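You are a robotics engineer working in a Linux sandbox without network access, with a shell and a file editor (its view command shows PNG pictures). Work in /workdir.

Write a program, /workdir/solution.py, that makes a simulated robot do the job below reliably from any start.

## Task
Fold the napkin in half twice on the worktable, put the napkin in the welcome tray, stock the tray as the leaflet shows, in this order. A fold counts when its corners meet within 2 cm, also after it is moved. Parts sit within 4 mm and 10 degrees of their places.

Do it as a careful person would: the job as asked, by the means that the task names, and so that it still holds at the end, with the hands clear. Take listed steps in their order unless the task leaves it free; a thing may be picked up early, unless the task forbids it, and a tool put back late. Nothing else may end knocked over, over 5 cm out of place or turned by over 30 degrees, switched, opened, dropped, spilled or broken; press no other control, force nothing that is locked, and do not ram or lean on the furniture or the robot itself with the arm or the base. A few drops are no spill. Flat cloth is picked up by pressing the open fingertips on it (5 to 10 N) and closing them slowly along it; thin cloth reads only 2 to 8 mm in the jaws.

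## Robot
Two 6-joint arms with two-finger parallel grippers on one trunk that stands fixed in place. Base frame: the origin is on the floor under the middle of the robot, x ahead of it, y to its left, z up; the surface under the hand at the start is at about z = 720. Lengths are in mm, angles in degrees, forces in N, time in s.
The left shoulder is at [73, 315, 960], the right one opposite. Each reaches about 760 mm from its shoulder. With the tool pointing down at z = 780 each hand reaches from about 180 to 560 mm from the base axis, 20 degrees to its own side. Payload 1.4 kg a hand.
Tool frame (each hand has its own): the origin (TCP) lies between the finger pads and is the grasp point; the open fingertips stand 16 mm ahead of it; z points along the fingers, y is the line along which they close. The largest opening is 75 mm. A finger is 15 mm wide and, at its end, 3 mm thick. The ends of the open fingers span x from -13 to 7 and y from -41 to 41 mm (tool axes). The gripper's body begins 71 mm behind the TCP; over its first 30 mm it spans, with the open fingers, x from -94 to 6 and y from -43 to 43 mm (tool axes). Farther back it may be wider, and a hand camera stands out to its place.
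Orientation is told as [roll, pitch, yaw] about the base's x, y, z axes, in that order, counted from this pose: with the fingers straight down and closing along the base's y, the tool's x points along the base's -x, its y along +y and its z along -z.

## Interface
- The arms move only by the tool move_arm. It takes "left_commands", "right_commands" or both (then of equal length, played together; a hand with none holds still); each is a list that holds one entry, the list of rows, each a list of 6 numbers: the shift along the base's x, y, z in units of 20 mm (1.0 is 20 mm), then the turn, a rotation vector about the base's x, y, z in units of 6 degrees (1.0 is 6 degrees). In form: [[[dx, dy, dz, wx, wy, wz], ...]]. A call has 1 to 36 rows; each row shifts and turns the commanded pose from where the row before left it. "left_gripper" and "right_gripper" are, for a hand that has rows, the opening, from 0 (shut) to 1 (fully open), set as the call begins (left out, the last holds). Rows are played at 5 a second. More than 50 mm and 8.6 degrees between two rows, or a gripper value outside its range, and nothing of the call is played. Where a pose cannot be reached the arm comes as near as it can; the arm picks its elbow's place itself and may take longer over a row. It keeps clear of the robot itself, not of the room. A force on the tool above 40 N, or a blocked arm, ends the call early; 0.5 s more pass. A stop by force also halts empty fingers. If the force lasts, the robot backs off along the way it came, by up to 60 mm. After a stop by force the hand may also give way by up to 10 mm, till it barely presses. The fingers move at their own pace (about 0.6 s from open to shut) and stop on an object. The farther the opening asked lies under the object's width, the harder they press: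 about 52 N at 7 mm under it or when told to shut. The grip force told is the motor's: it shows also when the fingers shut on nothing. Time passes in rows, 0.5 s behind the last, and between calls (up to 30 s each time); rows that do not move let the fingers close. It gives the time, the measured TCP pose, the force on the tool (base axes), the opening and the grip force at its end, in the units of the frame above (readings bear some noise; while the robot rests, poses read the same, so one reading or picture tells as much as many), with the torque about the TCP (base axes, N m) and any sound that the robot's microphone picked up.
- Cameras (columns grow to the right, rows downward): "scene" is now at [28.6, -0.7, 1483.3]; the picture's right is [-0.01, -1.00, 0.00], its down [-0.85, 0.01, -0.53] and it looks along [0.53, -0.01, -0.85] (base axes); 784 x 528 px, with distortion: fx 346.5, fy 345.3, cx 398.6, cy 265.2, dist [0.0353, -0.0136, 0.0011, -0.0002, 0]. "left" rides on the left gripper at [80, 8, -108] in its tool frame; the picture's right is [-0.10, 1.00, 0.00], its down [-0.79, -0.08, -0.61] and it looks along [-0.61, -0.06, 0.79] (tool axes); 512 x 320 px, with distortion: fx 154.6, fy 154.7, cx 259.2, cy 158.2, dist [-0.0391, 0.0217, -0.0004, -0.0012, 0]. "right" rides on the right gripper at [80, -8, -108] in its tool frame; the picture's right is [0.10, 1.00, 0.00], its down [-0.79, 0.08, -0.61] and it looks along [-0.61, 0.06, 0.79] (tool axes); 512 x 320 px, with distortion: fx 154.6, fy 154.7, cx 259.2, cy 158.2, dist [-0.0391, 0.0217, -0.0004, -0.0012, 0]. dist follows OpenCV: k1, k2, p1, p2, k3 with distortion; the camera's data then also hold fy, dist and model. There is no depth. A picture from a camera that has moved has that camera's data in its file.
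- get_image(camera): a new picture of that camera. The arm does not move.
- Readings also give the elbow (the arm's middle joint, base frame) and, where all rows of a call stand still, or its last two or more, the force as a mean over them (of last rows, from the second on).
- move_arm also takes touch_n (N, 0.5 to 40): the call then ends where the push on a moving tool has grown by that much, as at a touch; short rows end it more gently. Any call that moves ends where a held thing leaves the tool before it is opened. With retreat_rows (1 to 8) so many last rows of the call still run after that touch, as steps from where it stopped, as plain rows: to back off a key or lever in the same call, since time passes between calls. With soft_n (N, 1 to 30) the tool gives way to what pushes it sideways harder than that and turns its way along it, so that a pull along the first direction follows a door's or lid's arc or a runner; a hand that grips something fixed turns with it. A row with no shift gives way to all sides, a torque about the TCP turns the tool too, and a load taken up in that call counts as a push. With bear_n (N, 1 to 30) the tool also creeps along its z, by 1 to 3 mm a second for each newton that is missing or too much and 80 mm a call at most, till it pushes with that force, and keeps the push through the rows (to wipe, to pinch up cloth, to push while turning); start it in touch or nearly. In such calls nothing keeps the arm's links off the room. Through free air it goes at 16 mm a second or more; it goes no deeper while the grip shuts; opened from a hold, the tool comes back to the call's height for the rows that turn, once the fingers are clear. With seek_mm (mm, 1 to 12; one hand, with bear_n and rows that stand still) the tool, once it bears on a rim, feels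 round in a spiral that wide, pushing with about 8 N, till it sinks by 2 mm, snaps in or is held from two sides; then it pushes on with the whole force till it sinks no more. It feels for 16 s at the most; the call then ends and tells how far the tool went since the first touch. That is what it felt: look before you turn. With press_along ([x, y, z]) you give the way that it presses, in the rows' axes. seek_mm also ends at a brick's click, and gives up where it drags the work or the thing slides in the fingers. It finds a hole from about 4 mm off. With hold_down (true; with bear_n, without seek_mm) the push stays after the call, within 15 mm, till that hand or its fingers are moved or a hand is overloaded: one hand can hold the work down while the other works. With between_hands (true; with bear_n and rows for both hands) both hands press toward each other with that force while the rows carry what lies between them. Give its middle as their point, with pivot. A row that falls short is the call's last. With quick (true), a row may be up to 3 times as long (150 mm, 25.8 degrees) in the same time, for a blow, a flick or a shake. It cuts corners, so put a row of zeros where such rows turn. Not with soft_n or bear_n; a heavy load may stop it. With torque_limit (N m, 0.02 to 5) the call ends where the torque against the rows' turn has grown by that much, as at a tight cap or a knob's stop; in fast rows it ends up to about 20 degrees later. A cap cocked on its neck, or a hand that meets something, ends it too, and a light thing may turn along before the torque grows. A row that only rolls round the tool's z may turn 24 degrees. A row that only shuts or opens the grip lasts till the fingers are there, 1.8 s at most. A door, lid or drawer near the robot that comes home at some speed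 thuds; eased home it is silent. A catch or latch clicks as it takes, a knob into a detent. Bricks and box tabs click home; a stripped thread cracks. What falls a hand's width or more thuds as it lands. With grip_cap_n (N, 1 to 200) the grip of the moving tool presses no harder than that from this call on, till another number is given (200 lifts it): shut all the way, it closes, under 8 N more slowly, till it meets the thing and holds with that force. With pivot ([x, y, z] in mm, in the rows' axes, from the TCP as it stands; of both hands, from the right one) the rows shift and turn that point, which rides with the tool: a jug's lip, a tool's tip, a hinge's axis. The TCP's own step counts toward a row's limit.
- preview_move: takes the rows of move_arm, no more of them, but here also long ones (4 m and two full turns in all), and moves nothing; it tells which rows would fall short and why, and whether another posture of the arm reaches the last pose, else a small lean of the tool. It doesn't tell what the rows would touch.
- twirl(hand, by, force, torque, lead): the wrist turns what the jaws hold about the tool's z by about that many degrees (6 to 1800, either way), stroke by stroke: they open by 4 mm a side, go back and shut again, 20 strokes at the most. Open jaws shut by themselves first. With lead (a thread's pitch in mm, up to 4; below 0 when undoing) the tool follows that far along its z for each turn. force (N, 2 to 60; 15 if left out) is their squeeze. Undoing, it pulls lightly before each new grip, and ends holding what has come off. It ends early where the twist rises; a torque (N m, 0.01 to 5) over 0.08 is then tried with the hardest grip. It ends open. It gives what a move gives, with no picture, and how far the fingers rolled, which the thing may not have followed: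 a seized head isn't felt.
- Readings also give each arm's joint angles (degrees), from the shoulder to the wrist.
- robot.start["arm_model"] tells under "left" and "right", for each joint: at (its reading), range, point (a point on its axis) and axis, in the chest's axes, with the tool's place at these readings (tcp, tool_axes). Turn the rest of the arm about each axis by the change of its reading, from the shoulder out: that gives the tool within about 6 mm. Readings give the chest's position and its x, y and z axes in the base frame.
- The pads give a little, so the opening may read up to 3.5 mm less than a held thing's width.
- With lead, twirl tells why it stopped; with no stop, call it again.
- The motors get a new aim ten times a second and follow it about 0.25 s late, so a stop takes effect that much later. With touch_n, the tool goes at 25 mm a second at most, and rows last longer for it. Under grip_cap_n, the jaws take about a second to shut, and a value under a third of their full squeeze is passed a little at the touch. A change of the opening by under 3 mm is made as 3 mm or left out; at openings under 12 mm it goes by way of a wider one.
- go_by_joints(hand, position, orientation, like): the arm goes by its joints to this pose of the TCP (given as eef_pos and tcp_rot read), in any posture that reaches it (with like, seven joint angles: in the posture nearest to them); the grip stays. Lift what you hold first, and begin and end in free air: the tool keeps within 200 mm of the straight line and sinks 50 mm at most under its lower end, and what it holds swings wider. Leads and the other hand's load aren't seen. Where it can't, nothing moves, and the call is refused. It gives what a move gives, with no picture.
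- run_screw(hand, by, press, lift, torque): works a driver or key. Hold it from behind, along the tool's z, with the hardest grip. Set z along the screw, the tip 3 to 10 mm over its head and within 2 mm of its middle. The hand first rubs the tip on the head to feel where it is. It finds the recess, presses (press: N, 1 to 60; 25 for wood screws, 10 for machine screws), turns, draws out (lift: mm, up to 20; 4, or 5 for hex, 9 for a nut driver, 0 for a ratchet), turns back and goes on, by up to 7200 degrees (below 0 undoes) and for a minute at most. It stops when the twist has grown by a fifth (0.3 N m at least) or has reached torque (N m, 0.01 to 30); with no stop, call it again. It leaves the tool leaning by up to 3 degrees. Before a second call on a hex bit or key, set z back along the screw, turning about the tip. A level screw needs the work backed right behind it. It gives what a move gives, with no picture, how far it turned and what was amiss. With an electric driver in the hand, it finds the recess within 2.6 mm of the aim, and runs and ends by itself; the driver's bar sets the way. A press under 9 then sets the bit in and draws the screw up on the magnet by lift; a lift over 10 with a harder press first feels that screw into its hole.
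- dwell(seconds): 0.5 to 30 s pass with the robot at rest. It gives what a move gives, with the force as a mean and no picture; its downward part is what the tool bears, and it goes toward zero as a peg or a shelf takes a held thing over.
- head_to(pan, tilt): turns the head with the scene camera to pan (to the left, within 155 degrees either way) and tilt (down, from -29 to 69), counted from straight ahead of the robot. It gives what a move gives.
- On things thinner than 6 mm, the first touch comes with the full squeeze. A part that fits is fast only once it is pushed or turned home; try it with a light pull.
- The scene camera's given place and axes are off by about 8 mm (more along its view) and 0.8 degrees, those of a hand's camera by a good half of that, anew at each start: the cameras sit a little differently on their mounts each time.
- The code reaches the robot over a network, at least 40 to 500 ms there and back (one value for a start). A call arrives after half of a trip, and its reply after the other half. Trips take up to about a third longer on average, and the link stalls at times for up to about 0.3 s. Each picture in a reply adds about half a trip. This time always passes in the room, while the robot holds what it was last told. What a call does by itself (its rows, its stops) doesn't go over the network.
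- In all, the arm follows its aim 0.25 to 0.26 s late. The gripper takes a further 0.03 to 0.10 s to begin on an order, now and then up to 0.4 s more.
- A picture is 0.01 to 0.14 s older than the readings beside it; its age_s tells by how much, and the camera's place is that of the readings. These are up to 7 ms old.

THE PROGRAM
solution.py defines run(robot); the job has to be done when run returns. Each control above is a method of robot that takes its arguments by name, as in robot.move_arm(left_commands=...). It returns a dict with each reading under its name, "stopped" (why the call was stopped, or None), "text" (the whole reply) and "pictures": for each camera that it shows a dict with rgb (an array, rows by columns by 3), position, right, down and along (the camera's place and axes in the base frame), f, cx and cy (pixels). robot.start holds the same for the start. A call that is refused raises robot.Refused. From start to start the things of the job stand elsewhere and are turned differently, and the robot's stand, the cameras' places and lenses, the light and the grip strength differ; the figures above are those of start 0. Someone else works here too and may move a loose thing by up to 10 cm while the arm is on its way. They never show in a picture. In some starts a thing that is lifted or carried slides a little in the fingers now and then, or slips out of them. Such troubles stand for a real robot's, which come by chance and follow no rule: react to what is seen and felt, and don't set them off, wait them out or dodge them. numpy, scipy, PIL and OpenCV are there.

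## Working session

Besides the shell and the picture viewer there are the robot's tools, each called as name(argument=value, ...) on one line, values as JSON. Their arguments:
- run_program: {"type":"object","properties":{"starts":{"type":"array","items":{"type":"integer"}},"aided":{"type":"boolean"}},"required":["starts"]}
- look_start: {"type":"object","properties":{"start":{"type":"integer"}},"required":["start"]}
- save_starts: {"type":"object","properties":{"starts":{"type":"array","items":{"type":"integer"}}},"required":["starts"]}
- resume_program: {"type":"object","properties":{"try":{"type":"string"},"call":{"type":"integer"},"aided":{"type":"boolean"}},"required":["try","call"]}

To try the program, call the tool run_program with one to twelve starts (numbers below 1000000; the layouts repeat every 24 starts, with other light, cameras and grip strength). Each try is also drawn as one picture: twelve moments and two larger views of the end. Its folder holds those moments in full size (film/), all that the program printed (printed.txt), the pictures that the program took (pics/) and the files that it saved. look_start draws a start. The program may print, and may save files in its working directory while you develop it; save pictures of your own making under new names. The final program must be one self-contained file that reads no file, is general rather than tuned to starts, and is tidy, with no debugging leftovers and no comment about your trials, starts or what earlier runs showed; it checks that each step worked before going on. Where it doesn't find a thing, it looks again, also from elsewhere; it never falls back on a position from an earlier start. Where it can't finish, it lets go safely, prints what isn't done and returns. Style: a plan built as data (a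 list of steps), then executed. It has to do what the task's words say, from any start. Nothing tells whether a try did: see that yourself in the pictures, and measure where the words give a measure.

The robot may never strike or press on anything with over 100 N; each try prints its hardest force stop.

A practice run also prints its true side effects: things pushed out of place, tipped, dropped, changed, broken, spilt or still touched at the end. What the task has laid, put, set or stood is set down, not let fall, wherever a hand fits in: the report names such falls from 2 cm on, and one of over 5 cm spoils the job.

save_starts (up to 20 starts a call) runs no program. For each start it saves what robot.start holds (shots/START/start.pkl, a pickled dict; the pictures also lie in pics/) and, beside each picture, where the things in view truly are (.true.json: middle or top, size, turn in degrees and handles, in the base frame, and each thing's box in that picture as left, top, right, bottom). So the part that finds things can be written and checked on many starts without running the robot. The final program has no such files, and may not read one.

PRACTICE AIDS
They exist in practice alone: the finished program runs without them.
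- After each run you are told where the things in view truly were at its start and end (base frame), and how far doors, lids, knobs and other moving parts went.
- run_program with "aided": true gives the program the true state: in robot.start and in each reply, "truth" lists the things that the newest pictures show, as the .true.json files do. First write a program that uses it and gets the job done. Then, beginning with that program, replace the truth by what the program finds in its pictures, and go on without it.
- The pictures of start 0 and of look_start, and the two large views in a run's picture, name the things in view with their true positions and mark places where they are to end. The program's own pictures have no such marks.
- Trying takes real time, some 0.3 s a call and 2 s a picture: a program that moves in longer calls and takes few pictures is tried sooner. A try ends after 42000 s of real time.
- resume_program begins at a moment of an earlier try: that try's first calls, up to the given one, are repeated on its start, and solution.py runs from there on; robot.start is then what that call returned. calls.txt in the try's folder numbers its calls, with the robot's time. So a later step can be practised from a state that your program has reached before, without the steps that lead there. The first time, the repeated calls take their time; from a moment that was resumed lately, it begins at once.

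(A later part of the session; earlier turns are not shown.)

```bash
cd /workdir/dev; cat src/m_napkin.py | head -c 29000
```

```text
# ---------------------------------------------------------------- handling the napkin

HALF = NAPKIN / 2
DRAG_HEIGHT = 14.0
TRAIL = 140.0
SWIVEL_PRESS = 10.0
TRAY_SHIFT = 36.0
PATIENCE_S = 16500.0


@dataclass
class Pinch:
    """Where the fingertips meet the cloth, and the hand's yaw, opening and lean there.

    An `exact` pinch lies on a border between two stripes, by which the hand's picture guides it.
    With `cant` the hand is rolled by so many degrees as it presses, so that the nearer finger bears more.
    `anchor` points to a finger that is to stay in place as they shut. `slide` is a way that they are to go while they press.
    """
    point: np.ndarray
    yaw: float
    opening: float = 50.0
    lean: float = 0.0
    cost: float = 0.0
    press: float = 8.0
    squeeze: float = 60.0
    exact: bool = False
    cant: float = 0.0
    anchor: np.ndarray = None
    slide: np.ndarray = None

    @property
    def pose(self):
        return by_nib(self.point, tool(self.yaw, self.lean))


@dataclass
class Lay:
    """A planned lift of the napkin through the stops of `rise`, and its way down through the points of `slope`.

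    A stop gives, for each hand, the point of its nib and its orientation. `across` points from the right hand to the left.
    If the napkin comes down folded in half, `closed` points to its closed edge.
    """
    pinches: dict
    rise: list
    across: np.ndarray
    widest: float
    slope: list
    rolls: tuple = (0,) * 12
    closed: np.ndarray = None

    @property
    def top(self):
        return np.mean([point for point, _ in self.rise[-1].values()], axis=0)

    def stop(self, middle, span, roll=0.0):
        return {arm: (middle + arm.side * span / 2 * self.across, turn(np.radians(roll) * Y) @ R) for arm, (_, R) in self.rise[-1].items()}

    def descent(self, span):
        return [self.stop(point, span, roll) for point, roll in zip(self.slope, self.rolls)]


class ClothWork(Worker):
    """Pinching, hanging and laying cloth."""

    grips = failures = ()

    def see_cloth(self):
        self.observe()
        self.lane = self.find_lane()
        self.kept_free = [patch_of_table(self.lane, X, 2 * NAPKIN, NAPKIN + 120)]
        return first([self.cloth], 'the napkin is not seen')

    def taken(self):
        """Points along the outlines of all that stands on the table."""
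        return np.vstack([footprint(solid) for solid in self.things(self.tray) + [self.tray.hull]])

    def from_lane(self, part):
        return min(patch_of_table(self.lane - 10 * X, X, NAPKIN + 70, NAPKIN).distance(footprint(solid)).min() for solid in part.solids())

    def find_lane(self):
        """The middle of the place between the tray and the board on which the open napkin is worked."""
        outlines = [footprint(solid) for solid in (self.tray.hull, *self.board.solids())]

        def merit(middle):
            tray, board = (patch_of_table(middle, X, NAPKIN + 40, NAPKIN).distance(outline).min() for outline in outlines)
            return min(tray - 8, board + 4, 40) - abs(middle[1]) / 8

        return max((np.array([max(self.table.low[0] + 168, 420), y, TABLE_Z]) for y in range(-220, 221, 4)), key=merit)

    def pinch_options(self, arm, wish, spread, leans):
        """Pinches like the wished one that an arm can make with both fingertips on the table, each with the arm's shape."""
        options, out = [], bearing(wish.point - arm.chain.base)
        for change, flip in itertools.product(range(-spread, spread + 1, 10), (0, 180)):
            yaw, last = out + wrap(wish.yaw + change + flip - out), None
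            for lean in sorted(leans, key=abs) if abs(yaw - out) < (90 if spread > 20 else 130) else []:
                if spread > 20 and last is not None and lean < last + 15:
                    continue
                cost = (change / (5 + spread / 4)) ** 2 + (lean / 35) ** 2 + (lean / 36) ** 6 + (abs(yaw - out) / 100) ** 4
                pinch = replace(wish, yaw=yaw, lean=lean, cost=cost)
                if self.can_press(arm, pinch) and self.can_rise(arm, pinch.pose):
                    last = lean
                    options.append((pinch, arm.shape(arm.joints(pinch.pose), wish.opening)))
        return options

    def can_press(self, arm, pinch):
        if pinch.slide is not None and not self.can_press(arm, replace(pinch, point=pinch.point + pinch.slide, slide=None)):
            return False
        q = arm.joints(pinch.pose, margin=9)
        if q is None or arm.joints(shifted(pinch.pose, -8 * Z), margin=7) is None:
            return False
        shape = arm.shape(q, pinch.opening)
        return clearance(shape, self.solids(self.board)) > 7 and clearance(shape, self.board.solids()) > 2

    def can_rise(self, arm, pose):
        try:
            return all(self.leaned(arm, nib_of(pose) + by * Z, pose[1], 7.0) for by in (70, 170))
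        except Trouble:
            return False

    def choose_pinches(self, wishes, spread, leans=range(-25, 41, 5)):
        """The best pinches like the wished ones that the hands can make together."""
        if sum(arm.side * wish.point[1] for arm, wish in wishes.items()) < -40 and len(wishes) > 1:
            return None
        options = [self.pinch_options(arm, wish, spread, leans) for arm, wish in wishes.items()]
        best, least = None, np.inf
        for choice in sorted(itertools.product(*options), key=lambda c: sum(pinch.cost for pinch, _ in c)):
            pinches, shapes = zip(*choice)
            cost = sum(pinch.cost for pinch in pinches)
            if cost > least:
                break
            gap = gap_between(*shapes) if len(shapes) > 1 else np.inf
            cost += 0.2 * max(ARM_GAP + 12 - gap, 0)
            if gap > ARM_GAP and cost < least:
                best, least = dict(zip(wishes, pinches)), cost
        return best

    def holding(self, stop, margins=(11.0,)):
        """Poses for a stop, leaned as reach and room need it."""
        for margin, gap, least in itertools.product(margins, (ARM_GAP + 10, ARM_GAP), (-30, 10, 20, 30, 40)):
            try:
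                poses = {arm: self.leaned(arm, point, R, margin, least, margin, 4.0) for arm, (point, R) in stop.items()}
            except Trouble:
                continue
            if self.gap(poses, 5) > gap - 11 + margin:
                return poses
        raise Trouble('the hands cannot hold the napkin there')

    def clear_between(self, start, end):
        """Whether the arms have room on the straight way between two sets of poses."""
        for t in (0.5, 0.25, 0.75):
            poses = {arm: blend(start[arm], end[arm], t) for arm in start}
            joints = {arm: arm.joints(pose, margin=5) for arm, pose in poses.items()}
            if any(q is None or self.room(arm, q, 4.0) < 5 for arm, q in joints.items()) or self.gap(poses, 5) < ARM_GAP - 6:
                return False
        return True

    def carry(self, stops, **options):
        poses = [self.holding(stop, (11.0, 7.0, 3.0)) for stop in stops]
        self.body.move({arm: [p[arm] for p in poses] for arm in stops[0]}, **options)

    def approach(self, pinches):
        """Brings open fingertips to just above the cloth. Returns the poses in which they will touch it."""
        self.travel({arm: self.raised(arm, pinch.pose, 70) for arm, pinch in pinches.items()},
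                    {arm: pinch.opening for arm, pinch in pinches.items()})
        for arm in pinches:
            self.look(arm)
        poses = {arm: self.leaned(arm, pinch.point, pinch.pose[1], 6.0) for arm, pinch in pinches.items()}
        self.hover(poses)
        return poses

    def hover(self, poses, move=True):
        over = {arm: shifted(pose, 12 * Z) for arm, pose in poses.items()}
        if move:
            self.body.move({arm: [pose] for arm, pose in over.items()}, pace=18)
        self.body.settle(over, within=1.2, rounds=3, degrees=1.0)

    def off_border(self, arm, pinch):
        """How far beyond the border of an exact pinch the middle of the fingertips is, along their closing line."""
        across, tips = heading(pinch.yaw + 90), arm.pose[0] + arm.pose[1] @ TIP_APEXES.mean(0)
        phase = stripe_phase(self.glance(arm), arm.own_pixels(), at_height(tips, min(tips[2], TABLE_Z + 2)), across)
        return wrap(phase - math.copysign(CHECK / 4, self.cloth.phase(pinch.point, across)), CHECK)

    def press(self, pinches):
        """Presses open fingertips on the cloth, anew where they miss an exact pinch. Returns their poses."""
        poses = self.approach(pinches)

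        def correct(arm, hovered, miss):
            across = heading(pinches[arm].yaw + 90)
            poses[arm] = shifted(poses[arm], ((hovered - poses[arm][0]) @ across - miss) * across)

        for arm in [arm for arm, pinch in pinches.items() if pinch.exact]:
            miss = self.off_border(arm, pinches[arm])
            HOOK('miss', 'hover', arm, pinches[arm], miss)
            correct(arm, arm.pose[0], miss)
            self.hover({arm: poses[arm]}, abs(miss) > 4)
        arms = list(pinches)
        for allowed in (1.8, 2.2, 2.8, np.inf):
            hovered = {arm: arm.pose[0] for arm in arms}
            down = {arm: [(poses[arm][0] - 2 * Z, turn(-np.radians(pinches[arm].cant) * Y) @ poses[arm][1])] for arm in arms}
            self.body.move(down, pace=8, rest=3, pressing=True,
                           push={arm: -pinches[arm].press * (Z + 0.6 * flat(poses[arm][1][:, 2])) for arm in arms})
            misses = {arm: self.off_border(arm, pinches[arm]) for arm in arms if pinches[arm].exact}
            for arm, miss in misses.items():
                HOOK('miss', 'press', arm, pinches[arm], miss)
            arms = [arm for arm, miss in misses.items() if abs(miss) > allowed]
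            if not arms:
                break
            for arm in arms:
                correct(arm, hovered[arm], misses[arm])
            self.body.move({arm: [shifted(arm.pose, 12 * Z)] for arm in arms}, pace=8)
            self.hover({arm: poses[arm] for arm in arms})
        return poses

    def shut_on_anchor(self, arm, pinch):
        """Shuts the fingers in steps, which the hand follows, so that the anchored finger draws nothing along."""
        start, opening = arm.pose, arm.opening
        for share in (1 / 3, 2 / 3, 1):
            self.body.play({arm: arm.along_line(shifted(start, share * opening / 2 * pinch.anchor))}, pace=10, rest=2, pressing=True,
                           grips={arm: (1 - share) * opening}, grip_cap_n=pinch.squeeze)
            HOOK('note', ('anchor', arm.opening, round((arm.pose[0] - start[0]) @ pinch.anchor - (opening - arm.opening) / 2, 1)))

    def pinch(self, pinches, lift=25.0):
        """Presses open fingertips on the cloth, shuts them and lifts. A light press takes the upper layer, a firm one all."""
        poses, like = self.press(pinches), next(iter(pinches.values()))
        HOOK('pressed', poses)
        if like.anchor is not None:
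            self.shut_on_anchor(*pinches, like)
        for _ in range(2):
            if not self.body.grip({arm: 0 for arm in poses}, rows=int(4 + max(arm.opening for arm in poses) / 6), grip_cap_n=like.squeeze)['stopped']:
                break
        HOOK('shut')
        self.body.move({arm: [self.raised(arm, pose, lift)] for arm, pose in poses.items()}, pace=15)
        HOOK('lifted')
        self.check_held(poses)

    @staticmethod
    def holds_cloth(arm):
        return 0.3 < arm.opening < 24 and arm.squeeze > 1

    def check_held(self, arms):
        if not all(map(self.holds_cloth, arms)):
            raise Trouble('the napkin is not in the fingers')

    def let_go(self, arms, opening=30):
        if arms:
            self.grips = [nib_of(arm.pose) for arm in arms]
            self.body.grip({arm: max(opening, arm.opening) for arm in arms}, rows=3)
            self.lift_off(arms)

    def lift_off(self, arms):
        self.body.move({arm: [self.raised(arm, arm.pose, 35), self.raised(arm, shifted(arm.pose, 25 * arm.side * Y), 70)]
                        for arm in arms}, pace=20, rest=0)

    def stretch(self, lay):
        """Moves the hands apart till the cloth between them is taut. Returns how far apart they are."""
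        def span():
            return (nib_of(self.left.pose) - nib_of(self.right.pose)) @ lay.across

        while span() < lay.widest - 6:
            before, step = span(), min(lay.widest / 8, lay.widest - span())
            self.carry([lay.stop(lay.top, before + step)], pace=10, pressing=True)
            self.check_held(self.arms)
            if span() < before + 0.5 * step:
                break
        return span()

    def plan_lay(self, pinches, slope, across, widest=0.0, follow=None, rolls=(0,) * 12):
        """How to lift the napkin and draw it down a slope, with the hands abreast along `across`.

        The hands turn by the share `follow` of the cloth's turn; without it they turn as suits their reach.
        """
        middle = np.mean([pinch.point for pinch in pinches.values()], axis=0)
        top = at_height((middle + slope[0]) / 2, slope[0][2])
        line = sum(arm.side * (pinch.point - middle) for arm, pinch in pinches.items())
        spin = wrap(bearing(across) - bearing(line)) if widest else 0.0
        span = widest and np.clip(0.95 * norm(line), min(160, widest - 8), widest - 8)
        for share in (follow,) if follow else (1.0, 0.6, 0.2):
            rise = [{} for _ in range(4)]
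            for arm, pinch in pinches.items():
                yaw, lean = pinch.yaw + share * spin, pinch.lean
                if not follow:
                    yaw, lean = -arm.side * share * np.clip(-arm.side * (pinch.yaw + spin), -35, 110), 0
                for stop, t, up in zip(rise, (0.1, 0.4, 0.7, 1), (0.45, 0.75, 0.9, 1)):
                    aside = arm.side * (norm(line) + t * (span - norm(line))) / 2 * heading(bearing(line) + t * spin)
                    stop[arm] = (middle + (top - middle) * [t, t, up] + aside,
                                 tool(pinch.yaw + t * (yaw - pinch.yaw), pinch.lean + t * (lean - pinch.lean)))
            lay = Lay(pinches, rise, heading(bearing(line) + spin), widest, slope, rolls)
            if self.can_lay(lay, span):
                return lay
        return None

    def can_hold(self, stops, margin=11.0):
        try:
            return all(self.holding(stop, (margin,)) for stop in stops)
        except Trouble:
            return False

    def can_lay(self, lay, span):
        stops = [stop for apart in {span, lay.widest} for stop in lay.descent(apart)[::-1] + [lay.stop(lay.top, apart)]]
        return self.can_hold(stops + lay.rise) and all(self.clear_between(a, b) for a, b in itertools.pairwise(map(self.holding, lay.descent(span))))

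    def lay(self, lay):
        """Takes hold of the napkin, hangs it and lays it down again."""
        HOOK('plan', lay.pinches)
        arms = list(lay.pinches)
        try:
            self.pinch(lay.pinches)
            self.carry(lay.rise, pace=28)
            self.check_held(arms)
            span = self.stretch(lay) - lay.widest / 80 if lay.widest else 0
            self.carry(lay.descent(span)[:1], pace=22, rest=3, loaded=True)
            self.check_held(arms)
            HOOK('hang')
            self.carry(lay.descent(span)[1:], pace=18, loaded=True)
            HOOK('laid', lay, span)
            self.failures = ()
        except Trouble:
            self.failures += (lay.pinches,)
            self.sink([arm for arm in arms if self.holds_cloth(arm)])
            raise
        finally:
            self.let_go([arm for arm in arms if arm.opening < 20 or nib_of(arm.pose)[2] < TABLE_Z + 40])

    def sink(self, arms):
        """Takes hands that still hold cloth down to the middle of the lane, if they can get there."""
        with contextlib.suppress(Trouble):
            if arms and max(nib_of(arm.pose)[2] for arm in arms) > TABLE_Z + 45:
                middle = np.mean([nib_of(arm.pose) for arm in arms], axis=0)
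                self.carry([{arm: (at_height(self.lane + nib_of(arm.pose) - middle, z), arm.pose[1]) for arm in arms}
                            for z in (middle[2], TABLE_Z + 20)], pace=25, loaded=True)


class NapkinWork(ClothWork, PartWork):
    """Spreading and folding the napkin."""

    layers = 1
    home = None
    removals = 0
    chance = np.random.default_rng(0)

    @property
    def haste(self):
        """The share of the time for the napkin that has been spent."""
        return (time.time() - self.begun) / PATIENCE_S

    @property
    def leeway(self):
        """How much more the napkin's shape may be off as the time for beginning anew runs out."""
        return np.interp(self.haste, [0.3, 0.8, 1.0], [0, 2, 6])

    def long_slope(self, end, way, length, inside=-45):
        """A slope that starts as far back as there is room, at least so far `inside` the table's near edge."""
        room = end[0] - max(self.table.low[0] + inside, 185) if way[0] > 0 else self.table.low[0] + 345 - end[0]
        start = end - way * min(room / abs(way[0]), 1.4 * length)
        return [start + (length + 60) * Z, start + (length + 15) * Z, (start + end) / 2 + (length / 2 + 10) * Z, end + 5 * Z]

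    def was_held(self, bend):
        return any(norm(flat(bend.point - grip)) < 80 for grip in self.grips)

    def drawn_out(self, wishes, side, spread=80):
        """Lays that draw the napkin out in its lane behind both hands: away from the robot (side 1) or toward it (-1)."""
        pinches = self.is_new(wishes) and self.choose_pinches(wishes, spread)
        ends = [self.lane + [side * (HALF - 8) + x, y, 0] for x, y in ((0, 0), (-12, 0), (0, 12), (0, -12), (-12, 20), (-12, -20), (25, 0))]
        for end in ends if pinches and side > 0 and self.dips()[0] > 0 else ():
            yield self.plan_lay(pinches, self.over_edge(end, NAPKIN - 14, 130), Y, NAPKIN - 8)
        for end in ends if pinches else ():
            yield self.plan_lay(pinches, self.long_slope(end, side * X, NAPKIN - 14), Y, NAPKIN - 8)

    def hem_pinches(self, bends, side):
        """Pairs of pinches at the ends of a hem with what they lose in merit: the one that is hard to reach may move along the hem."""
        wishes = {arm: Pinch(*bend.hold) for arm, bend in zip(self.arms, bends)}
        yield 0, wishes
        far = max(self.arms, key=lambda arm: norm(wishes[arm].point - arm.chain.base))
        start, end = (bend.point for bend in (bends if far is self.left else bends[::-1]))
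        inward = side * np.cross(Z, unit(bends[0].point - bends[1].point))
        for by in (60, 100):
            if norm(end - start) - by > 160:
                yield 20 + 0.8 * by, wishes | {far: Pinch(start + by * unit(end - start) + 16 * inward, bearing(inward), 44)}

    def two_hand_spreads(self, cloth, stale):
        """Lays that take the napkin by the ends of a hem and draw it out with that hem in front.

        Where a fold stays in a napkin that is nearly open, it is taken by the worse of its sides and turned,
        so that this side is next drawn over the table's edge.
        """
        choices, share = [], cloth.area / NAPKIN ** 2
        turning = share > 0.74 and (stale % 3 == 2 or stale % 3 == 1 and max(cloth.sides()[1::2]) < NAPKIN - 20)
        weight = np.interp(share, [0.5, 0.8], [0.2, 1.2]) + 2 * turning
        for merit, start, end in cloth.hems()[:8] if share > 0.3 else cloth.far_sides():
            if min(start.hold[0][0], end.hold[0][0]) > self.table.low[0] + 15:
                held = self.was_held(start) + self.was_held(end)
                merit += (share < 0.75) * self.chance.normal(0, 15 * min(stale, 4)) - (0, 15 * min(stale, 4) * (not turning), 250)[held]
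                merit -= 110 * turning * (cloth.squareness(start) + cloth.squareness(end))
                for side, bends in ((1, (end, start)), (-1, (start, end))):
                    spin = abs(wrap(90 * side - bearing(end.point - start.point)))
                    for loss, wishes in self.hem_pinches(bends, side) if spin < 130 else ():
                        choices.append((merit - loss - weight * abs(spin - 90 * turning) + 10 * side, side, wishes))
        for _, side, wishes in sorted(choices, key=lambda choice: -choice[0])[:30]:
            yield from self.drawn_out(wishes, side)

    def is_new(self, wishes):
        """Whether these pinches differ from those that have failed since the napkin last moved."""
        return not any(failed.keys() == wishes.keys() and all(norm(failed[arm].point - wish.point) < 12 for arm, wish in wishes.items())
                       for failed in self.failures)

    def drawn_aslant(self, arm, wish):
        """Lays that draw the napkin out behind one hand."""
        pinches = self.is_new({arm: wish}) and self.choose_pinches({arm: wish}, 80)
        for angle, far in ((40, 160), (25, 140), (0, 120)) if pinches else ():
            way = heading(angle * arm.side)
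            yield self.plan_lay(pinches, self.long_slope(self.lane + far * way, way, 1.2 * NAPKIN, 70), Y)

    def one_hand_spreads(self, cloth):
        """Lays that take the napkin by a sharp tip."""
        bends = [bend for bend in cloth.bends() if bend.hold[0][0] > self.table.low[0] + 15]
        for bend in sorted(bends, key=lambda bend: bend.angle - 60 * cloth.squareness(bend) + 150 * self.was_held(bend))[:4]:
            for arm in sorted(self.arms, key=lambda arm: -arm.side * bend.point[1]):
                yield from self.drawn_aslant(arm, Pinch(*bend.hold))

    def spreads(self, stale):
        """Lays that take folds out of the napkin. They differ as the count of `stale` ones, which did no good, rises."""
        cloth = self.cloth
        if self.layers == 2:
            yield from self.unfold_strip(cloth)
        if self.layers == 4:
            if self.tray.hull.distance(cloth.middle) > 60:
                yield from self.unfold_packet(cloth)
            yield from self.lift_corner(cloth)
        if stale % 6 == 5 and cloth.area < 0.7 * NAPKIN ** 2:
            yield from self.one_hand_spreads(cloth)
        yield from self.two_hand_spreads(cloth, stale)
        yield from self.one_hand_spreads(cloth)
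        yield from self.lift_corner(cloth)

    def pull(self, ends):
        """Presses inside two opposite corners and draws the napkin taut. Then each hand in turn presses its corner flat."""
        way, by = unit(ends[0] - ends[1]), max(math.sqrt(2) * NAPKIN - norm(ends[0] - ends[1]), 0) / 2 + 6
        wishes = [Pinch(end - 30 * out, bearing(way), 10, slide=max(by, 20) * out) for end, out in zip(ends, (way, -way))]
        choices = filter(None, (self.choose_pinches(dict(zip(self.arms, order)), 80) for order in (wishes, wishes[::-1])))
        presses = first(sorted(choices, key=lambda two: sum(press.cost for press in two.values())), 'the corners are out of reach')
        HOOK('plan', presses)
        poses = self.approach(presses)

        def moved(arm, out, up):
            return self.leaned(arm, nib_of(arm.pose) + out * unit(presses[arm].slide) + up * Z, poses[arm][1], 3.0)

        self.body.move({arm: [shifted(pose, -Z)] for arm, pose in poses.items()}, pace=8, rest=3, push=dict.fromkeys(poses, -8 * Z), pressing=True)
        self.body.move({arm: [moved(arm, by + 5, 0)] for arm in poses}, pace=8, rest=2, bear=-8 * Z)
        HOOK('pulled')
        for arm in poses:
            self.body.move({arm: [moved(arm, 0, 10), moved(arm, 20, 5), moved(arm, 20, 0)]}, pace=8, rest=3, push={arm: -8 * Z}, loaded=True)
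        HOOK('ironed')
        self.lift_off(self.arms)

    def smooth(self):
        """Draws a napkin that lies nearly open taut along its diagonals in turn, for as long as that spreads it."""
        last = 0 * X
        for count, least in enumerate((0.85, 0.885, 0.93)):
            cloth = self.cloth
            if cloth.area < least * NAPKIN ** 2 or max(self.measures()[1]) > 22 or count > 1 and self.lies_open():
                return
            ends = min(cloth.corners()[::2], cloth.corners()[1::2], key=lambda two: norm(two[0] - two[1]) + abs((two[0] - two[1]) @ last))
            last = unit(ends[0] - ends[1])
            self.pull(ends)
            self.see_cloth()

    def spread(self):
        """Hangs the napkin and lays it down till it lies open, at least once."""
        best = stale = 0
        self.see_cloth()
        while self.haste < 1:
            try:
                self.clear_lane()
                lay = self.planned(functools.partial(self.spreads, stale), 'the napkin offers no place to take it by')
                self.lay(lay)
                self.layers = 1
                cloth = self.see_cloth()
                if lay.closed is not None and cloth.area > 0.36 * NAPKIN ** 2:
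                    self.layers, self.grips = 2, [cloth.middle + HALF / 2 * lay.closed]
                self.smooth()
            except Trouble as trouble:
                HOOK('trouble', trouble)
                self.see_cloth()
            if self.lies_open():
                return
            area = min(self.cloth.area, 0.8 * NAPKIN ** 2)
            best, stale = (area, 0) if area > best + 4000 else (max(0.98 * best, area), stale + 1)
        raise Trouble('the napkin does not come to lie open')

    def put_aside(self, part):
        """Takes a part out of the napkin's way, if it has not failed too often."""
        self.removals += 1
        if self.removals < 16:
            with contextlib.suppress(Trouble):
                self.make(part, functools.partial(self.way_aside, part, np.array([self.table.low[0] + 110, self.lane[1] + 400, TABLE_Z])))
            self.see_cloth()

    def clear_lane(self):
        for _ in range(3):
            part = min(self.loose, key=self.from_lane)
            if self.from_lane(part) < 16:
                self.put_aside(part)

    def planned(self, plans, complaint):
        """The first of the plans. Parts near the lane are taken away where that makes one possible."""
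        for _ in range(3):
            loose = self.loose
            nearest = sorted(loose, key=self.from_lane)
            for count in range(4):
                self.loose = nearest[count:]
                try:
                    plan = next(filter(None, plans()), None)
                finally:
                    self.loose = loose
                if plan:
                    break
            if not plan:
                break
            if not count:
                return plan
            self.put_aside(nearest[count - 1])
        raise Trouble(complaint)

    def tray_shift(self):
        """How far to draw the tray: aside where the napkin lacks room beside it, and nearer where pockets are hard to reach."""
        (near, right), tray = self.table.low, footprint(self.tray.hull)
        seats = np.array([flat(Tray.seat(self.tray.rack, pocket)[0]) for pocket in range(len(POCKETS))])

        def merit(shift):
            moved = tray + shift
            width = footprint(self.board.solids()[0])[:, 1].min() - moved[moved[:, 0] < near + 350, 1].max(initial=-1e3)
            reach = np.linalg.norm(seats + shift - self.right.chain.base, axis=1).max()
            outside = np.maximum([near + 10, right + 10] - moved[:, :2].min(0), 0).sum()
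            effort = 0.45 * min(norm(shift), TRAY_SHIFT) + (norm(shift) > TRAY_SHIFT + 1) * (10 + 0.2 * norm(shift))
            return min(width, 365) - max(reach - 560, 0) - outside - effort

        return max([0 * X] + [by * heading(angle) for by in (TRAY_SHIFT, 70, 100, 130) for angle in range(0, 360, 15)], key=merit)

    def draw_tray(self, goal, spin=0.0):
        """Takes the tray by its rim and draws its middle to a point."""
        arm, tray, (w, h) = self.right, self.tray, TRAY_HALF
        shift, R = flat(goal - tray.centre), turn(np.radians(spin) * Z)

        def moved(pose):
            return tray.centre + shift + R @ (pose[0] - tray.centre), R @ pose[1]

        def cost(pinch):
            to_cloth = np.linalg.norm(self.cloth.outline - pinch.point, axis=1).min() if self.cloth else np.inf
            return pinch.cost + abs(np.cross(pinch.point - tray.centre, unit(shift))[2]) / 100 + max(35 - to_cloth, 0) / 5

        walls = [((x, RIM / 2 - h), 0) for x in (0, -60, 60)] + [((side * (w - RIM / 2), y), 90) for side in (1, -1) for y in (0, -65, -130)]
        pinch = first(sorted((pinch for place, yaw in walls
                              for pinch, _ in self.pinch_options(arm, Pinch(tray.at(*place, RIM_Z - 11), tray.yaw + yaw, 36), 0, range(0, 41, 10))
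                              if arm.joints(moved(pinch.pose), margin=7) is not None), key=cost), 'the rim of the tray is out of reach')
        HOOK('note', ('shift', shift.round(), spin, pinch.point.round(), pinch.lean))
        try:
            self.approach({arm: replace(pinch, point=pinch.point + 10 * Z)})
            self.body.move({arm: [pinch.pose]}, pace=8)
            self.body.grip({arm: 0}, rows=6, grip_cap_n=25)
            if abs(arm.opening - RIM) < 5:
```

```bash
cd /workdir/dev; cat src/m_napkin.py | tail -c +28900; cat src/z_job.py
```

```text
           self.body.grip({arm: 0}, rows=6, grip_cap_n=25)
            if abs(arm.opening - RIM) < 5:
                end = moved(arm.pose)
                self.body.move({arm: [end]}, pace=5, rest=2, bear=2 * unit(shift))
                self.tray = replace(tray, centre=tray.centre + shift + flat(arm.pose[0] - end[0]), yaw=tray.yaw + spin)
        finally:
            self.body.grip({arm: 30}, rows=3)
            self.body.move({arm: [self.raised(arm, arm.pose, 50)]}, pace=12)

    def shift_tray(self):
        """Draws the tray a little way, where that is needed."""
        self.home, goal = self.tray, self.tray.centre + self.tray_shift()
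        for _ in range(3):
            if norm(goal - self.tray.centre) > 15:
                with contextlib.suppress(Trouble):
                    self.draw_tray(goal)
                self.observe()

    def return_tray(self):
        """Draws the tray back, if it has gone far from where it stood."""
        for _ in range(6):
            self.observe()
            off, spin = self.tray.centre - self.home.centre, wrap(self.home.yaw - self.tray.yaw)
            if norm(off) + 70 * abs(math.radians(spin)) < 46 and abs(spin) < 20:
                return
            with contextlib.suppress(Trouble):
                self.draw_tray(self.home.centre + 10 * unit(off), np.clip(spin, -15, 15))
        raise Trouble('the tray does not get back to its place')

    def in_order(self, cloth):
        """The napkin's corners, counter-clockwise, with the side that was last held between the second and the third."""
        corners = cloth.corners()
        k = np.linalg.norm((corners + np.roll(corners, -1, axis=0)) / 2 - np.mean(self.grips or corners[:1], axis=0), axis=1).argmin()
        return np.roll(corners, 1 - k, axis=0)

    def from_tip(self, cloth):
        """The napkin's corners, counter-clockwise, from the one that was last held."""
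        corners = cloth.corners()
        return np.roll(corners, -np.linalg.norm(corners - np.mean(self.grips or corners[:1], axis=0), axis=1).argmin(), axis=0)

    def measures(self, order=in_order):
        """The lengths of the napkin's sides and the bluntness of its corners."""
        corners = order(self, self.cloth)
        return (np.linalg.norm(np.roll(corners, -1, axis=0) - corners, axis=1),
                np.linalg.norm(corners[:, None] - self.cloth.outline, axis=-1).min(1))

    def lies_open(self):
        if len(self.grips) < 2 or self.cloth.area < (0.94 - self.leeway / 200) * NAPKIN ** 2:
            return False
        (a, b, c, d), (sides, blunt) = self.in_order(self.cloth), self.measures()
        return abs(unit(b - a + c - d)[0]) > 0.85 and np.abs(sides - NAPKIN).max() < 13 + self.leeway and max(blunt) < 10 + self.leeway / 3

    def is_strip(self):
        """Whether the napkin is folded in half with its corners together: else one layer would stand out."""
        sides, blunt = self.measures()
        return (np.abs(sides - [145, 288, 145, 291]) < np.add([9, 13, 9, 13], self.leeway)).all() and max(blunt[[0, 3]]) < 14 + self.leeway

    def is_packet(self):
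        """Whether the napkin is folded twice with its corners together."""
        sides, blunt = self.measures(NapkinWork.from_tip)
        return np.abs(sides - 149).max() < 11 + self.leeway and blunt[2] < 12 + self.leeway

    def lies_in_tray(self):
        inside = np.abs((self.cloth.outline - self.tray.bed) @ self.tray.axes)[:, :2] < BED_LONG / 2 + 8
        return inside.all() and (np.abs(self.cloth.sides() - 150) < 19 + self.leeway).all()

    def over_edge(self, end, hanging, dip):
        """The way for hanging cloth down in front of the table and then over the edge, which strokes it flat."""
        near = self.table.low[0]
        x, onto = max(near - 55, 204), (near + 25, 0.6 * (hanging - dip)) if dip > 0 else (near + 80, 0.75 * hanging)
        return [np.array([x, end[1], TABLE_Z + z]) for x, z in
                ((x, hanging + 45), (x, hanging - dip), onto, (end[0] - 40, 16), (end[0], 6))]

    def dips(self):
        """How far hanging cloth may be let down in front of the table."""
        return (60, -15) if self.table.low[0] > 245 else (-15,)

    def abreast(self, wishes, leans):
        return self.choose_pinches(dict(zip(self.arms, sorted(wishes, key=lambda wish: -wish.point[1]))), 0, leans)

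    def tracks(self, wide, long):
        """Middles of free tracks from the table's near edge: roomy ones near the robot's middle first."""
        x, found, taken = self.table.low[0] + long / 2 + 8, [], self.taken()
        for spare, y in itertools.product((60, 30, 10, -10, -25), sorted(range(-220, 221, 5), key=abs)):
            if all(abs(y - other) >= 15 for other in found) and patch_of_table(np.array([x, y, TABLE_Z]), X, long, wide + spare).distance(taken).min() > 0:
                found.append(y)
        return found

    def folds(self, pinches, wide, ahead):
        """Lays that take cloth by its middle line, so that its halves hang side by side."""
        for dip, y, far in itertools.product(self.dips(), self.tracks(wide, ahead), (ahead, 175)) if pinches else ():
            way = self.over_edge(np.array([self.table.low[0] + far, y, TABLE_Z]), HALF - 10, dip)
            widest = norm(pinches[self.left].point - pinches[self.right].point) + 10
            for rolls in ((0, 0, 0, 20, 20), (30, 35, 30, 20, 20)):
                yield self.plan_lay(pinches, way, Y, widest, 1.0, rolls)

    def swivels(self, middle, closed):
        """Ways for both hands to turn the strip under their fingertips, so that its closed edge faces the tray."""
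        choices, taken = [], self.taken()
        for angle, x, y in itertools.product((60, 75, 90), range(165, 211, 15), range(-140, 141, 20)):
            place, spin = np.array([self.table.low[0] + x, y, TABLE_Z]), wrap(-angle - bearing(closed))
            choices.append((norm(place - middle) + 3 * (90 - angle) + 0.5 * abs(spin) + 0.5 * abs(y) + x, place, spin))
        for spare, (_, place, spin) in itertools.product((12, -10, -30), sorted(choices, key=lambda choice: choice[0])):
            stops = [(middle + t * (place - middle), bearing(closed) + t * spin) for t in np.linspace(0, 1, 7)]
            stops[-1] = place, stops[-1][1] + 5 * np.sign(spin)
            if all(patch_of_table(point, heading(yaw), HALF + spare, NAPKIN + spare).distance(taken).min() > 0 for point, yaw in stops[:1:-1]):
                across = HALF / 2 * heading(bearing(closed) + spin)
                if self.abreast(self.across_strip(place + across, place - across), range(20, 46, 5)):
                    yield self.presses(stops)

    def presses(self, stops):
        """The hands' ways for moving the strip through stops of its middle and its heading."""
        def ways(arm):
            points = [point + arm.side * (95 + 0.5 * k) * heading(yaw + 90) for k, (point, yaw) in enumerate(stops)]
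            start = bearing(points[3] - arm.chain.base) - stops[3][1]
            for change, lean in itertools.product((0, -20 * arm.side), (0, 10, 20, 30, 40)):
                way = [Pinch(point, start + change + yaw, 20, lean) for point, (_, yaw) in zip(points, stops)]
                if all(self.can_press(arm, pinch) for pinch in way[::-1]):
                    yield way, [arm.shape(arm.joints(pinch.pose), 20) for pinch in way]

        for choice in sorted(itertools.product(*map(ways, self.arms)), key=lambda choice: sum(way[0].lean for way, _ in choice)):
            both, shapes = zip(*choice)
            if min(map(gap_between, *shapes)) > ARM_GAP:
                return dict(zip(self.arms, both))
        return None

    def swivel(self):
        cloth, (a, b, c, d) = self.cloth, self.in_order(self.cloth)
        ways = self.planned(functools.partial(self.swivels, cloth.middle, np.cross(unit(c - b + d - a), Z)), 'there is no room to turn the napkin')
        HOOK('plan', {arm: way[0] for arm, way in ways.items()})
        poses = self.approach({arm: way[0] for arm, way in ways.items()})
        self.body.move({arm: [pose] for arm, pose in poses.items()}, pace=8, rest=3, push=dict.fromkeys(ways, -SWIVEL_PRESS * Z), pressing=True)
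        self.body.move({arm: [pinch.pose for pinch in way[1:]] for arm, way in ways.items()}, pace=14, bear=-SWIVEL_PRESS * Z)
        self.let_go(self.arms, 20)
        way = ways[self.left]
        self.grips = [np.mean(self.grips, axis=0) + turn(np.radians(way[-1].yaw - way[0].yaw) * Z) @ ((b + c) / 2 - cloth.middle)]

    def fold_once(self):
        a, b, c, d = self.in_order(self.cloth)
        ends = self.cloth.on_border([a + HALF * unit(b - a), d + HALF * unit(c - d)], unit(b - a + c - d))
        HOOK('ends', ends)
        along = unit(ends[1] - ends[0])
        wishes = [Pinch(end + 17 * way, bearing(along), 44, exact=True) for end, way in zip(ends, (along, -along))]
        self.lay(self.planned(lambda: (lay for least in (10, 20, -25) for lay in self.folds(self.abreast(wishes, range(least, 41, 5)), NAPKIN, 235)),
                              'there is no room to fold the napkin'))
        self.layers = 2

    @staticmethod
    def across_strip(closed, free):
        """Pinches that raise both layers of the strip between a point of its closed edge and one of its hems."""
        across = unit(free - closed)
        return [Pinch(closed + 14 * across, bearing(across), 44, press=10, exact=True),
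                Pinch(free - 16 * across, bearing(across), 72, press=20, exact=True, cant=2.2)]

    def fold_again(self):
        a, b, c, d = self.in_order(self.cloth)
        closed, free = self.cloth.on_border([(b + c) / 2, (a + d) / 2], unit(c - b + d - a))
        HOOK('note', ('snap', [round((q - p)[0]) for p, q in zip((closed, free), [(b + c) / 2, (a + d) / 2])]))
        self.lay(self.planned(lambda: self.folds(self.abreast(self.across_strip(closed, free), range(20, 46, 5)), HALF, 210),
                              'there is no room to fold the napkin again'))
        self.layers, self.grips = 4, [max(self.grips, key=lambda grip: grip[1] * (closed - free)[1])]

    def unfold_strip(self, cloth):
        """Takes the upper layer by its hem and draws the napkin out again."""
        a, b, c, d = self.in_order(cloth)
        inward = unit(b - a + c - d)
        for side, ends in ((1, (a, d)), (-1, (d, a))):
            along = unit(ends[1] - ends[0])
            yield from self.drawn_out({arm: Pinch(end + 24 * way + 28 * inward, bearing(along), 36)
                                       for arm, end, way in zip(self.arms, ends, (along, -along))}, side, 20 if abs(along[1]) > 0.7 else 80)

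    def unfold_packet(self, cloth):
        """Takes the upper layer of the folded napkin by its near hem and draws the strip out again."""
        corners = self.from_tip(cloth)
        stack, closed = corners[2], min(corners[1::2], key=lambda corner: corner[0])
        along, inward = unit(closed - stack), unit(corners[0] - closed)
        wishes = [Pinch(stack + 24 * along + 42 * inward, bearing(along), 36), Pinch(closed - 13 * along + 38 * inward, bearing(along), 40)]
        pinches = self.abreast(wishes, range(20, 46, 5))
        for x in (30, 55) if pinches and self.is_new(pinches) else ():
            slope = self.long_slope(self.lane + (x - HALF) * X, -X, NAPKIN - 30)
            lay = self.plan_lay(pinches, slope, Y, norm(wishes[0].point - wishes[1].point) + 10, 1.0)
            yield lay and replace(lay, closed=np.sign(along[1]) * Y)

    def lift_corner(self, cloth):
        """Takes the upper layer near a corner and hangs the napkin from there."""
        corner = self.from_tip(cloth)[2]
        for by, arm in itertools.product((52, 64, 80, 100), sorted(self.arms, key=lambda arm: -arm.side * cloth.middle[1])):
            point = corner + by * unit(cloth.middle - corner)
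            yield from self.drawn_aslant(arm, Pinch(at_height(point, min(self.tray.floor(point), BED_Z) + 3), 0, 34))

    def by_tip(self):
        """A pinch with one finger on the folded napkin, against which the other one sweeps up the tip where the folds meet."""
        tip = self.from_tip(self.cloth)[0]
        inward = unit(self.cloth.middle - tip)
        point = tip + 14 * inward
        return Pinch(at_height(point, min(self.tray.floor(point), BED_Z)), bearing(inward) + 90, 52, press=10, squeeze=20, anchor=inward)

    def drag_way(self, pinch, way):
        """The points through which the folded napkin is drawn into the tray along `way`, each with how far it has turned there."""
        tray, start, lying, t = self.tray, pinch.point, way, np.linspace(0, 1, 60)[:, None]
        for _ in range(3):
            end = tray.bed + 64 * lying
            knee = end - min(270, 0.7 * norm(flat(end - start))) * way
            curve = (1 - t) ** 3 * start + 3 * t * (1 - t) * knee + t ** 3 * end
            marks = np.r_[0, np.cumsum(np.linalg.norm(np.diff(curve, axis=0), axis=1))]
            stops, lying = [], -pinch.anchor
            for last, point in itertools.pairwise(resampled(curve, marks, np.linspace(0, marks[-1], int(marks[-1] / 30) + 2))):
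                lying = unit(flat(point - last) + TRAIL * lying)
                over = np.interp(tray.hull.distance(at_height(point, TABLE_Z)), [30, 120], [RIM_Z + 28, TABLE_Z + DRAG_HEIGHT])
                stops.append((at_height(point, min(over, RIM_Z + 12 + 0.2 * norm(flat(point - end)))), wrap(bearing(lying) - bearing(-pinch.anchor))))
        return stops + [(at_height(end + 6 * lying, BED_Z + 8), stops[-1][1])]

    def drags(self, arm):
        """Pinches of the folded napkin with the stops that take it into the tray. Short ones that leave it square come first."""
        choices = []
        for (pinch, _), veer in itertools.product(self.pinch_options(arm, self.by_tip(), 20, range(0, 46, 5)), range(-60, 61, 10)):
            stops = self.drag_way(pinch, heading(bearing(self.tray.bed - self.cloth.middle - 40 * pinch.anchor) + veer))
            askew = wrap(bearing(pinch.anchor) + stops[-1][1] - self.tray.yaw - 45, 90)
            choices.append((pinch.cost + (veer / 50) ** 2 + (askew / 10) ** 2 + (stops[-1][1] / 60) ** 2, pinch, stops))
        for _, pinch, stops in sorted(choices, key=lambda choice: choice[0]):
            axis = heading(bearing(pinch.anchor) + stops[-1][1] - 90)
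            for follow, roll in itertools.product((1.0, 0.7), (20, 0)):
                plan = [{arm: (point, turn(np.radians(roll) * max(0, (i + 4 - len(stops)) / 3) * axis)
                               @ tool(pinch.yaw + follow * spin, pinch.lean * max(1 - i / 4, 0)))}
                        for i, (point, spin) in enumerate(stops)]
                if self.can_hold(plan[::-1], 7.0):
                    yield {arm: pinch}, plan

    def put_in_tray(self):
        """Takes the folded napkin by its tip and draws it over the rim."""
        pinches, plan = first(self.drags(self.right), 'the tray is out of reach')
        HOOK('plan', pinches)
        try:
            self.pinch(pinches, DRAG_HEIGHT)
            self.carry(plan, pace=14, loaded=True)
            HOOK('down')
        finally:
            self.let_go(list(pinches), 26)
# ---------------------------------------------------------------- the job


@dataclass
class Step:
    """A step of the job. `shape` tells whether the napkin looks as it should after it; if not, the napkin is begun anew."""
    text: str
    work: callable
    arguments: tuple = ()
    shape: callable = None


class Job(NapkinWork):
    """Carries out a plan."""

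    def napkin_step(self, step, before):
        """Tells whether a step on the napkin worked. It is tried again while the napkin keeps the shape from the step before."""
        for _ in range(3):
            grips = self.grips
            try:
                step.work(self)
            except Trouble as trouble:
                HOOK('trouble', trouble)
                self.grips = grips
                self.see_cloth()
            else:
                self.see_cloth()
                HOOK('did', step, step.shape(self))
                if step.shape(self):
                    return True
            if not (before.shape and before.shape(self)):
                break
        return False

    def carry_out(self, plan):
        """Does the steps in their order. `done` counts those that hold."""
        self.done = 0
        while self.done < len(plan):
            step = plan[self.done]
            if step.shape is None:
                step.work(self, *step.arguments)
            elif not self.napkin_step(step, plan[self.done - 1]):
                self.done = next(k for k, other in enumerate(plan) if other.shape)
                if self.haste >= 1:
                    raise Trouble('the corners of the napkin do not come together')
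                continue
            self.done += 1

    def withdraw(self):
        """Lets go of what the hands hold, tidies up and takes the hands away."""
        for action in (*(functools.partial(self.rid_of, arm) for arm in self.arms), self.return_tray, self.park):
                action()


# The leaflet's steps, with the pocket of each part.
LEAFLET = {'the flask': [(FLASK, 0)],
           'the jars': [(CRANBERRY, 1), (APRICOT, 2), (HONEY, 3)],
           'the heart and the bell': [(HEART, 6), (BELL, 5)],
           'the cups': [(CUP, 4), (CUP, 7)]}
PLAN = [Step('find the things on the table', Job.survey, [kind for items in LEAFLET.values() for kind, _ in items]),
        Step('make room beside the tray', Job.shift_tray),
        Step('spread the napkin', Job.spread, shape=Job.lies_open),
        Step('fold the napkin in half', Job.fold_once, shape=Job.is_strip),
        Step('turn the napkin', Job.swivel, shape=Job.is_strip),
        Step('fold the napkin in half again', Job.fold_again, shape=Job.is_packet),
        Step('put the napkin in the tray', Job.put_in_tray, shape=Job.lies_in_tray),
        *(Step(f'set {name} in the tray', Job.stock_all, items) for name, items in LEAFLET.items()),
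        Step('check the parts in the tray', Job.check_stock),
        Step('leave the tray where it stood', Job.return_tray)]


def run(robot):
    job = Job(robot)
    try:
        job.carry_out(PLAN)
    except Exception as trouble:
        HOOK('trouble', trouble)
        job.withdraw()
        print(f'Stopped: {trouble}. Not done:', '; '.join(step.text for step in PLAN[job.done:]))
    else:
        print('The napkin is folded twice and lies in the stocked tray.')


HOOK=lambda *a: None
```

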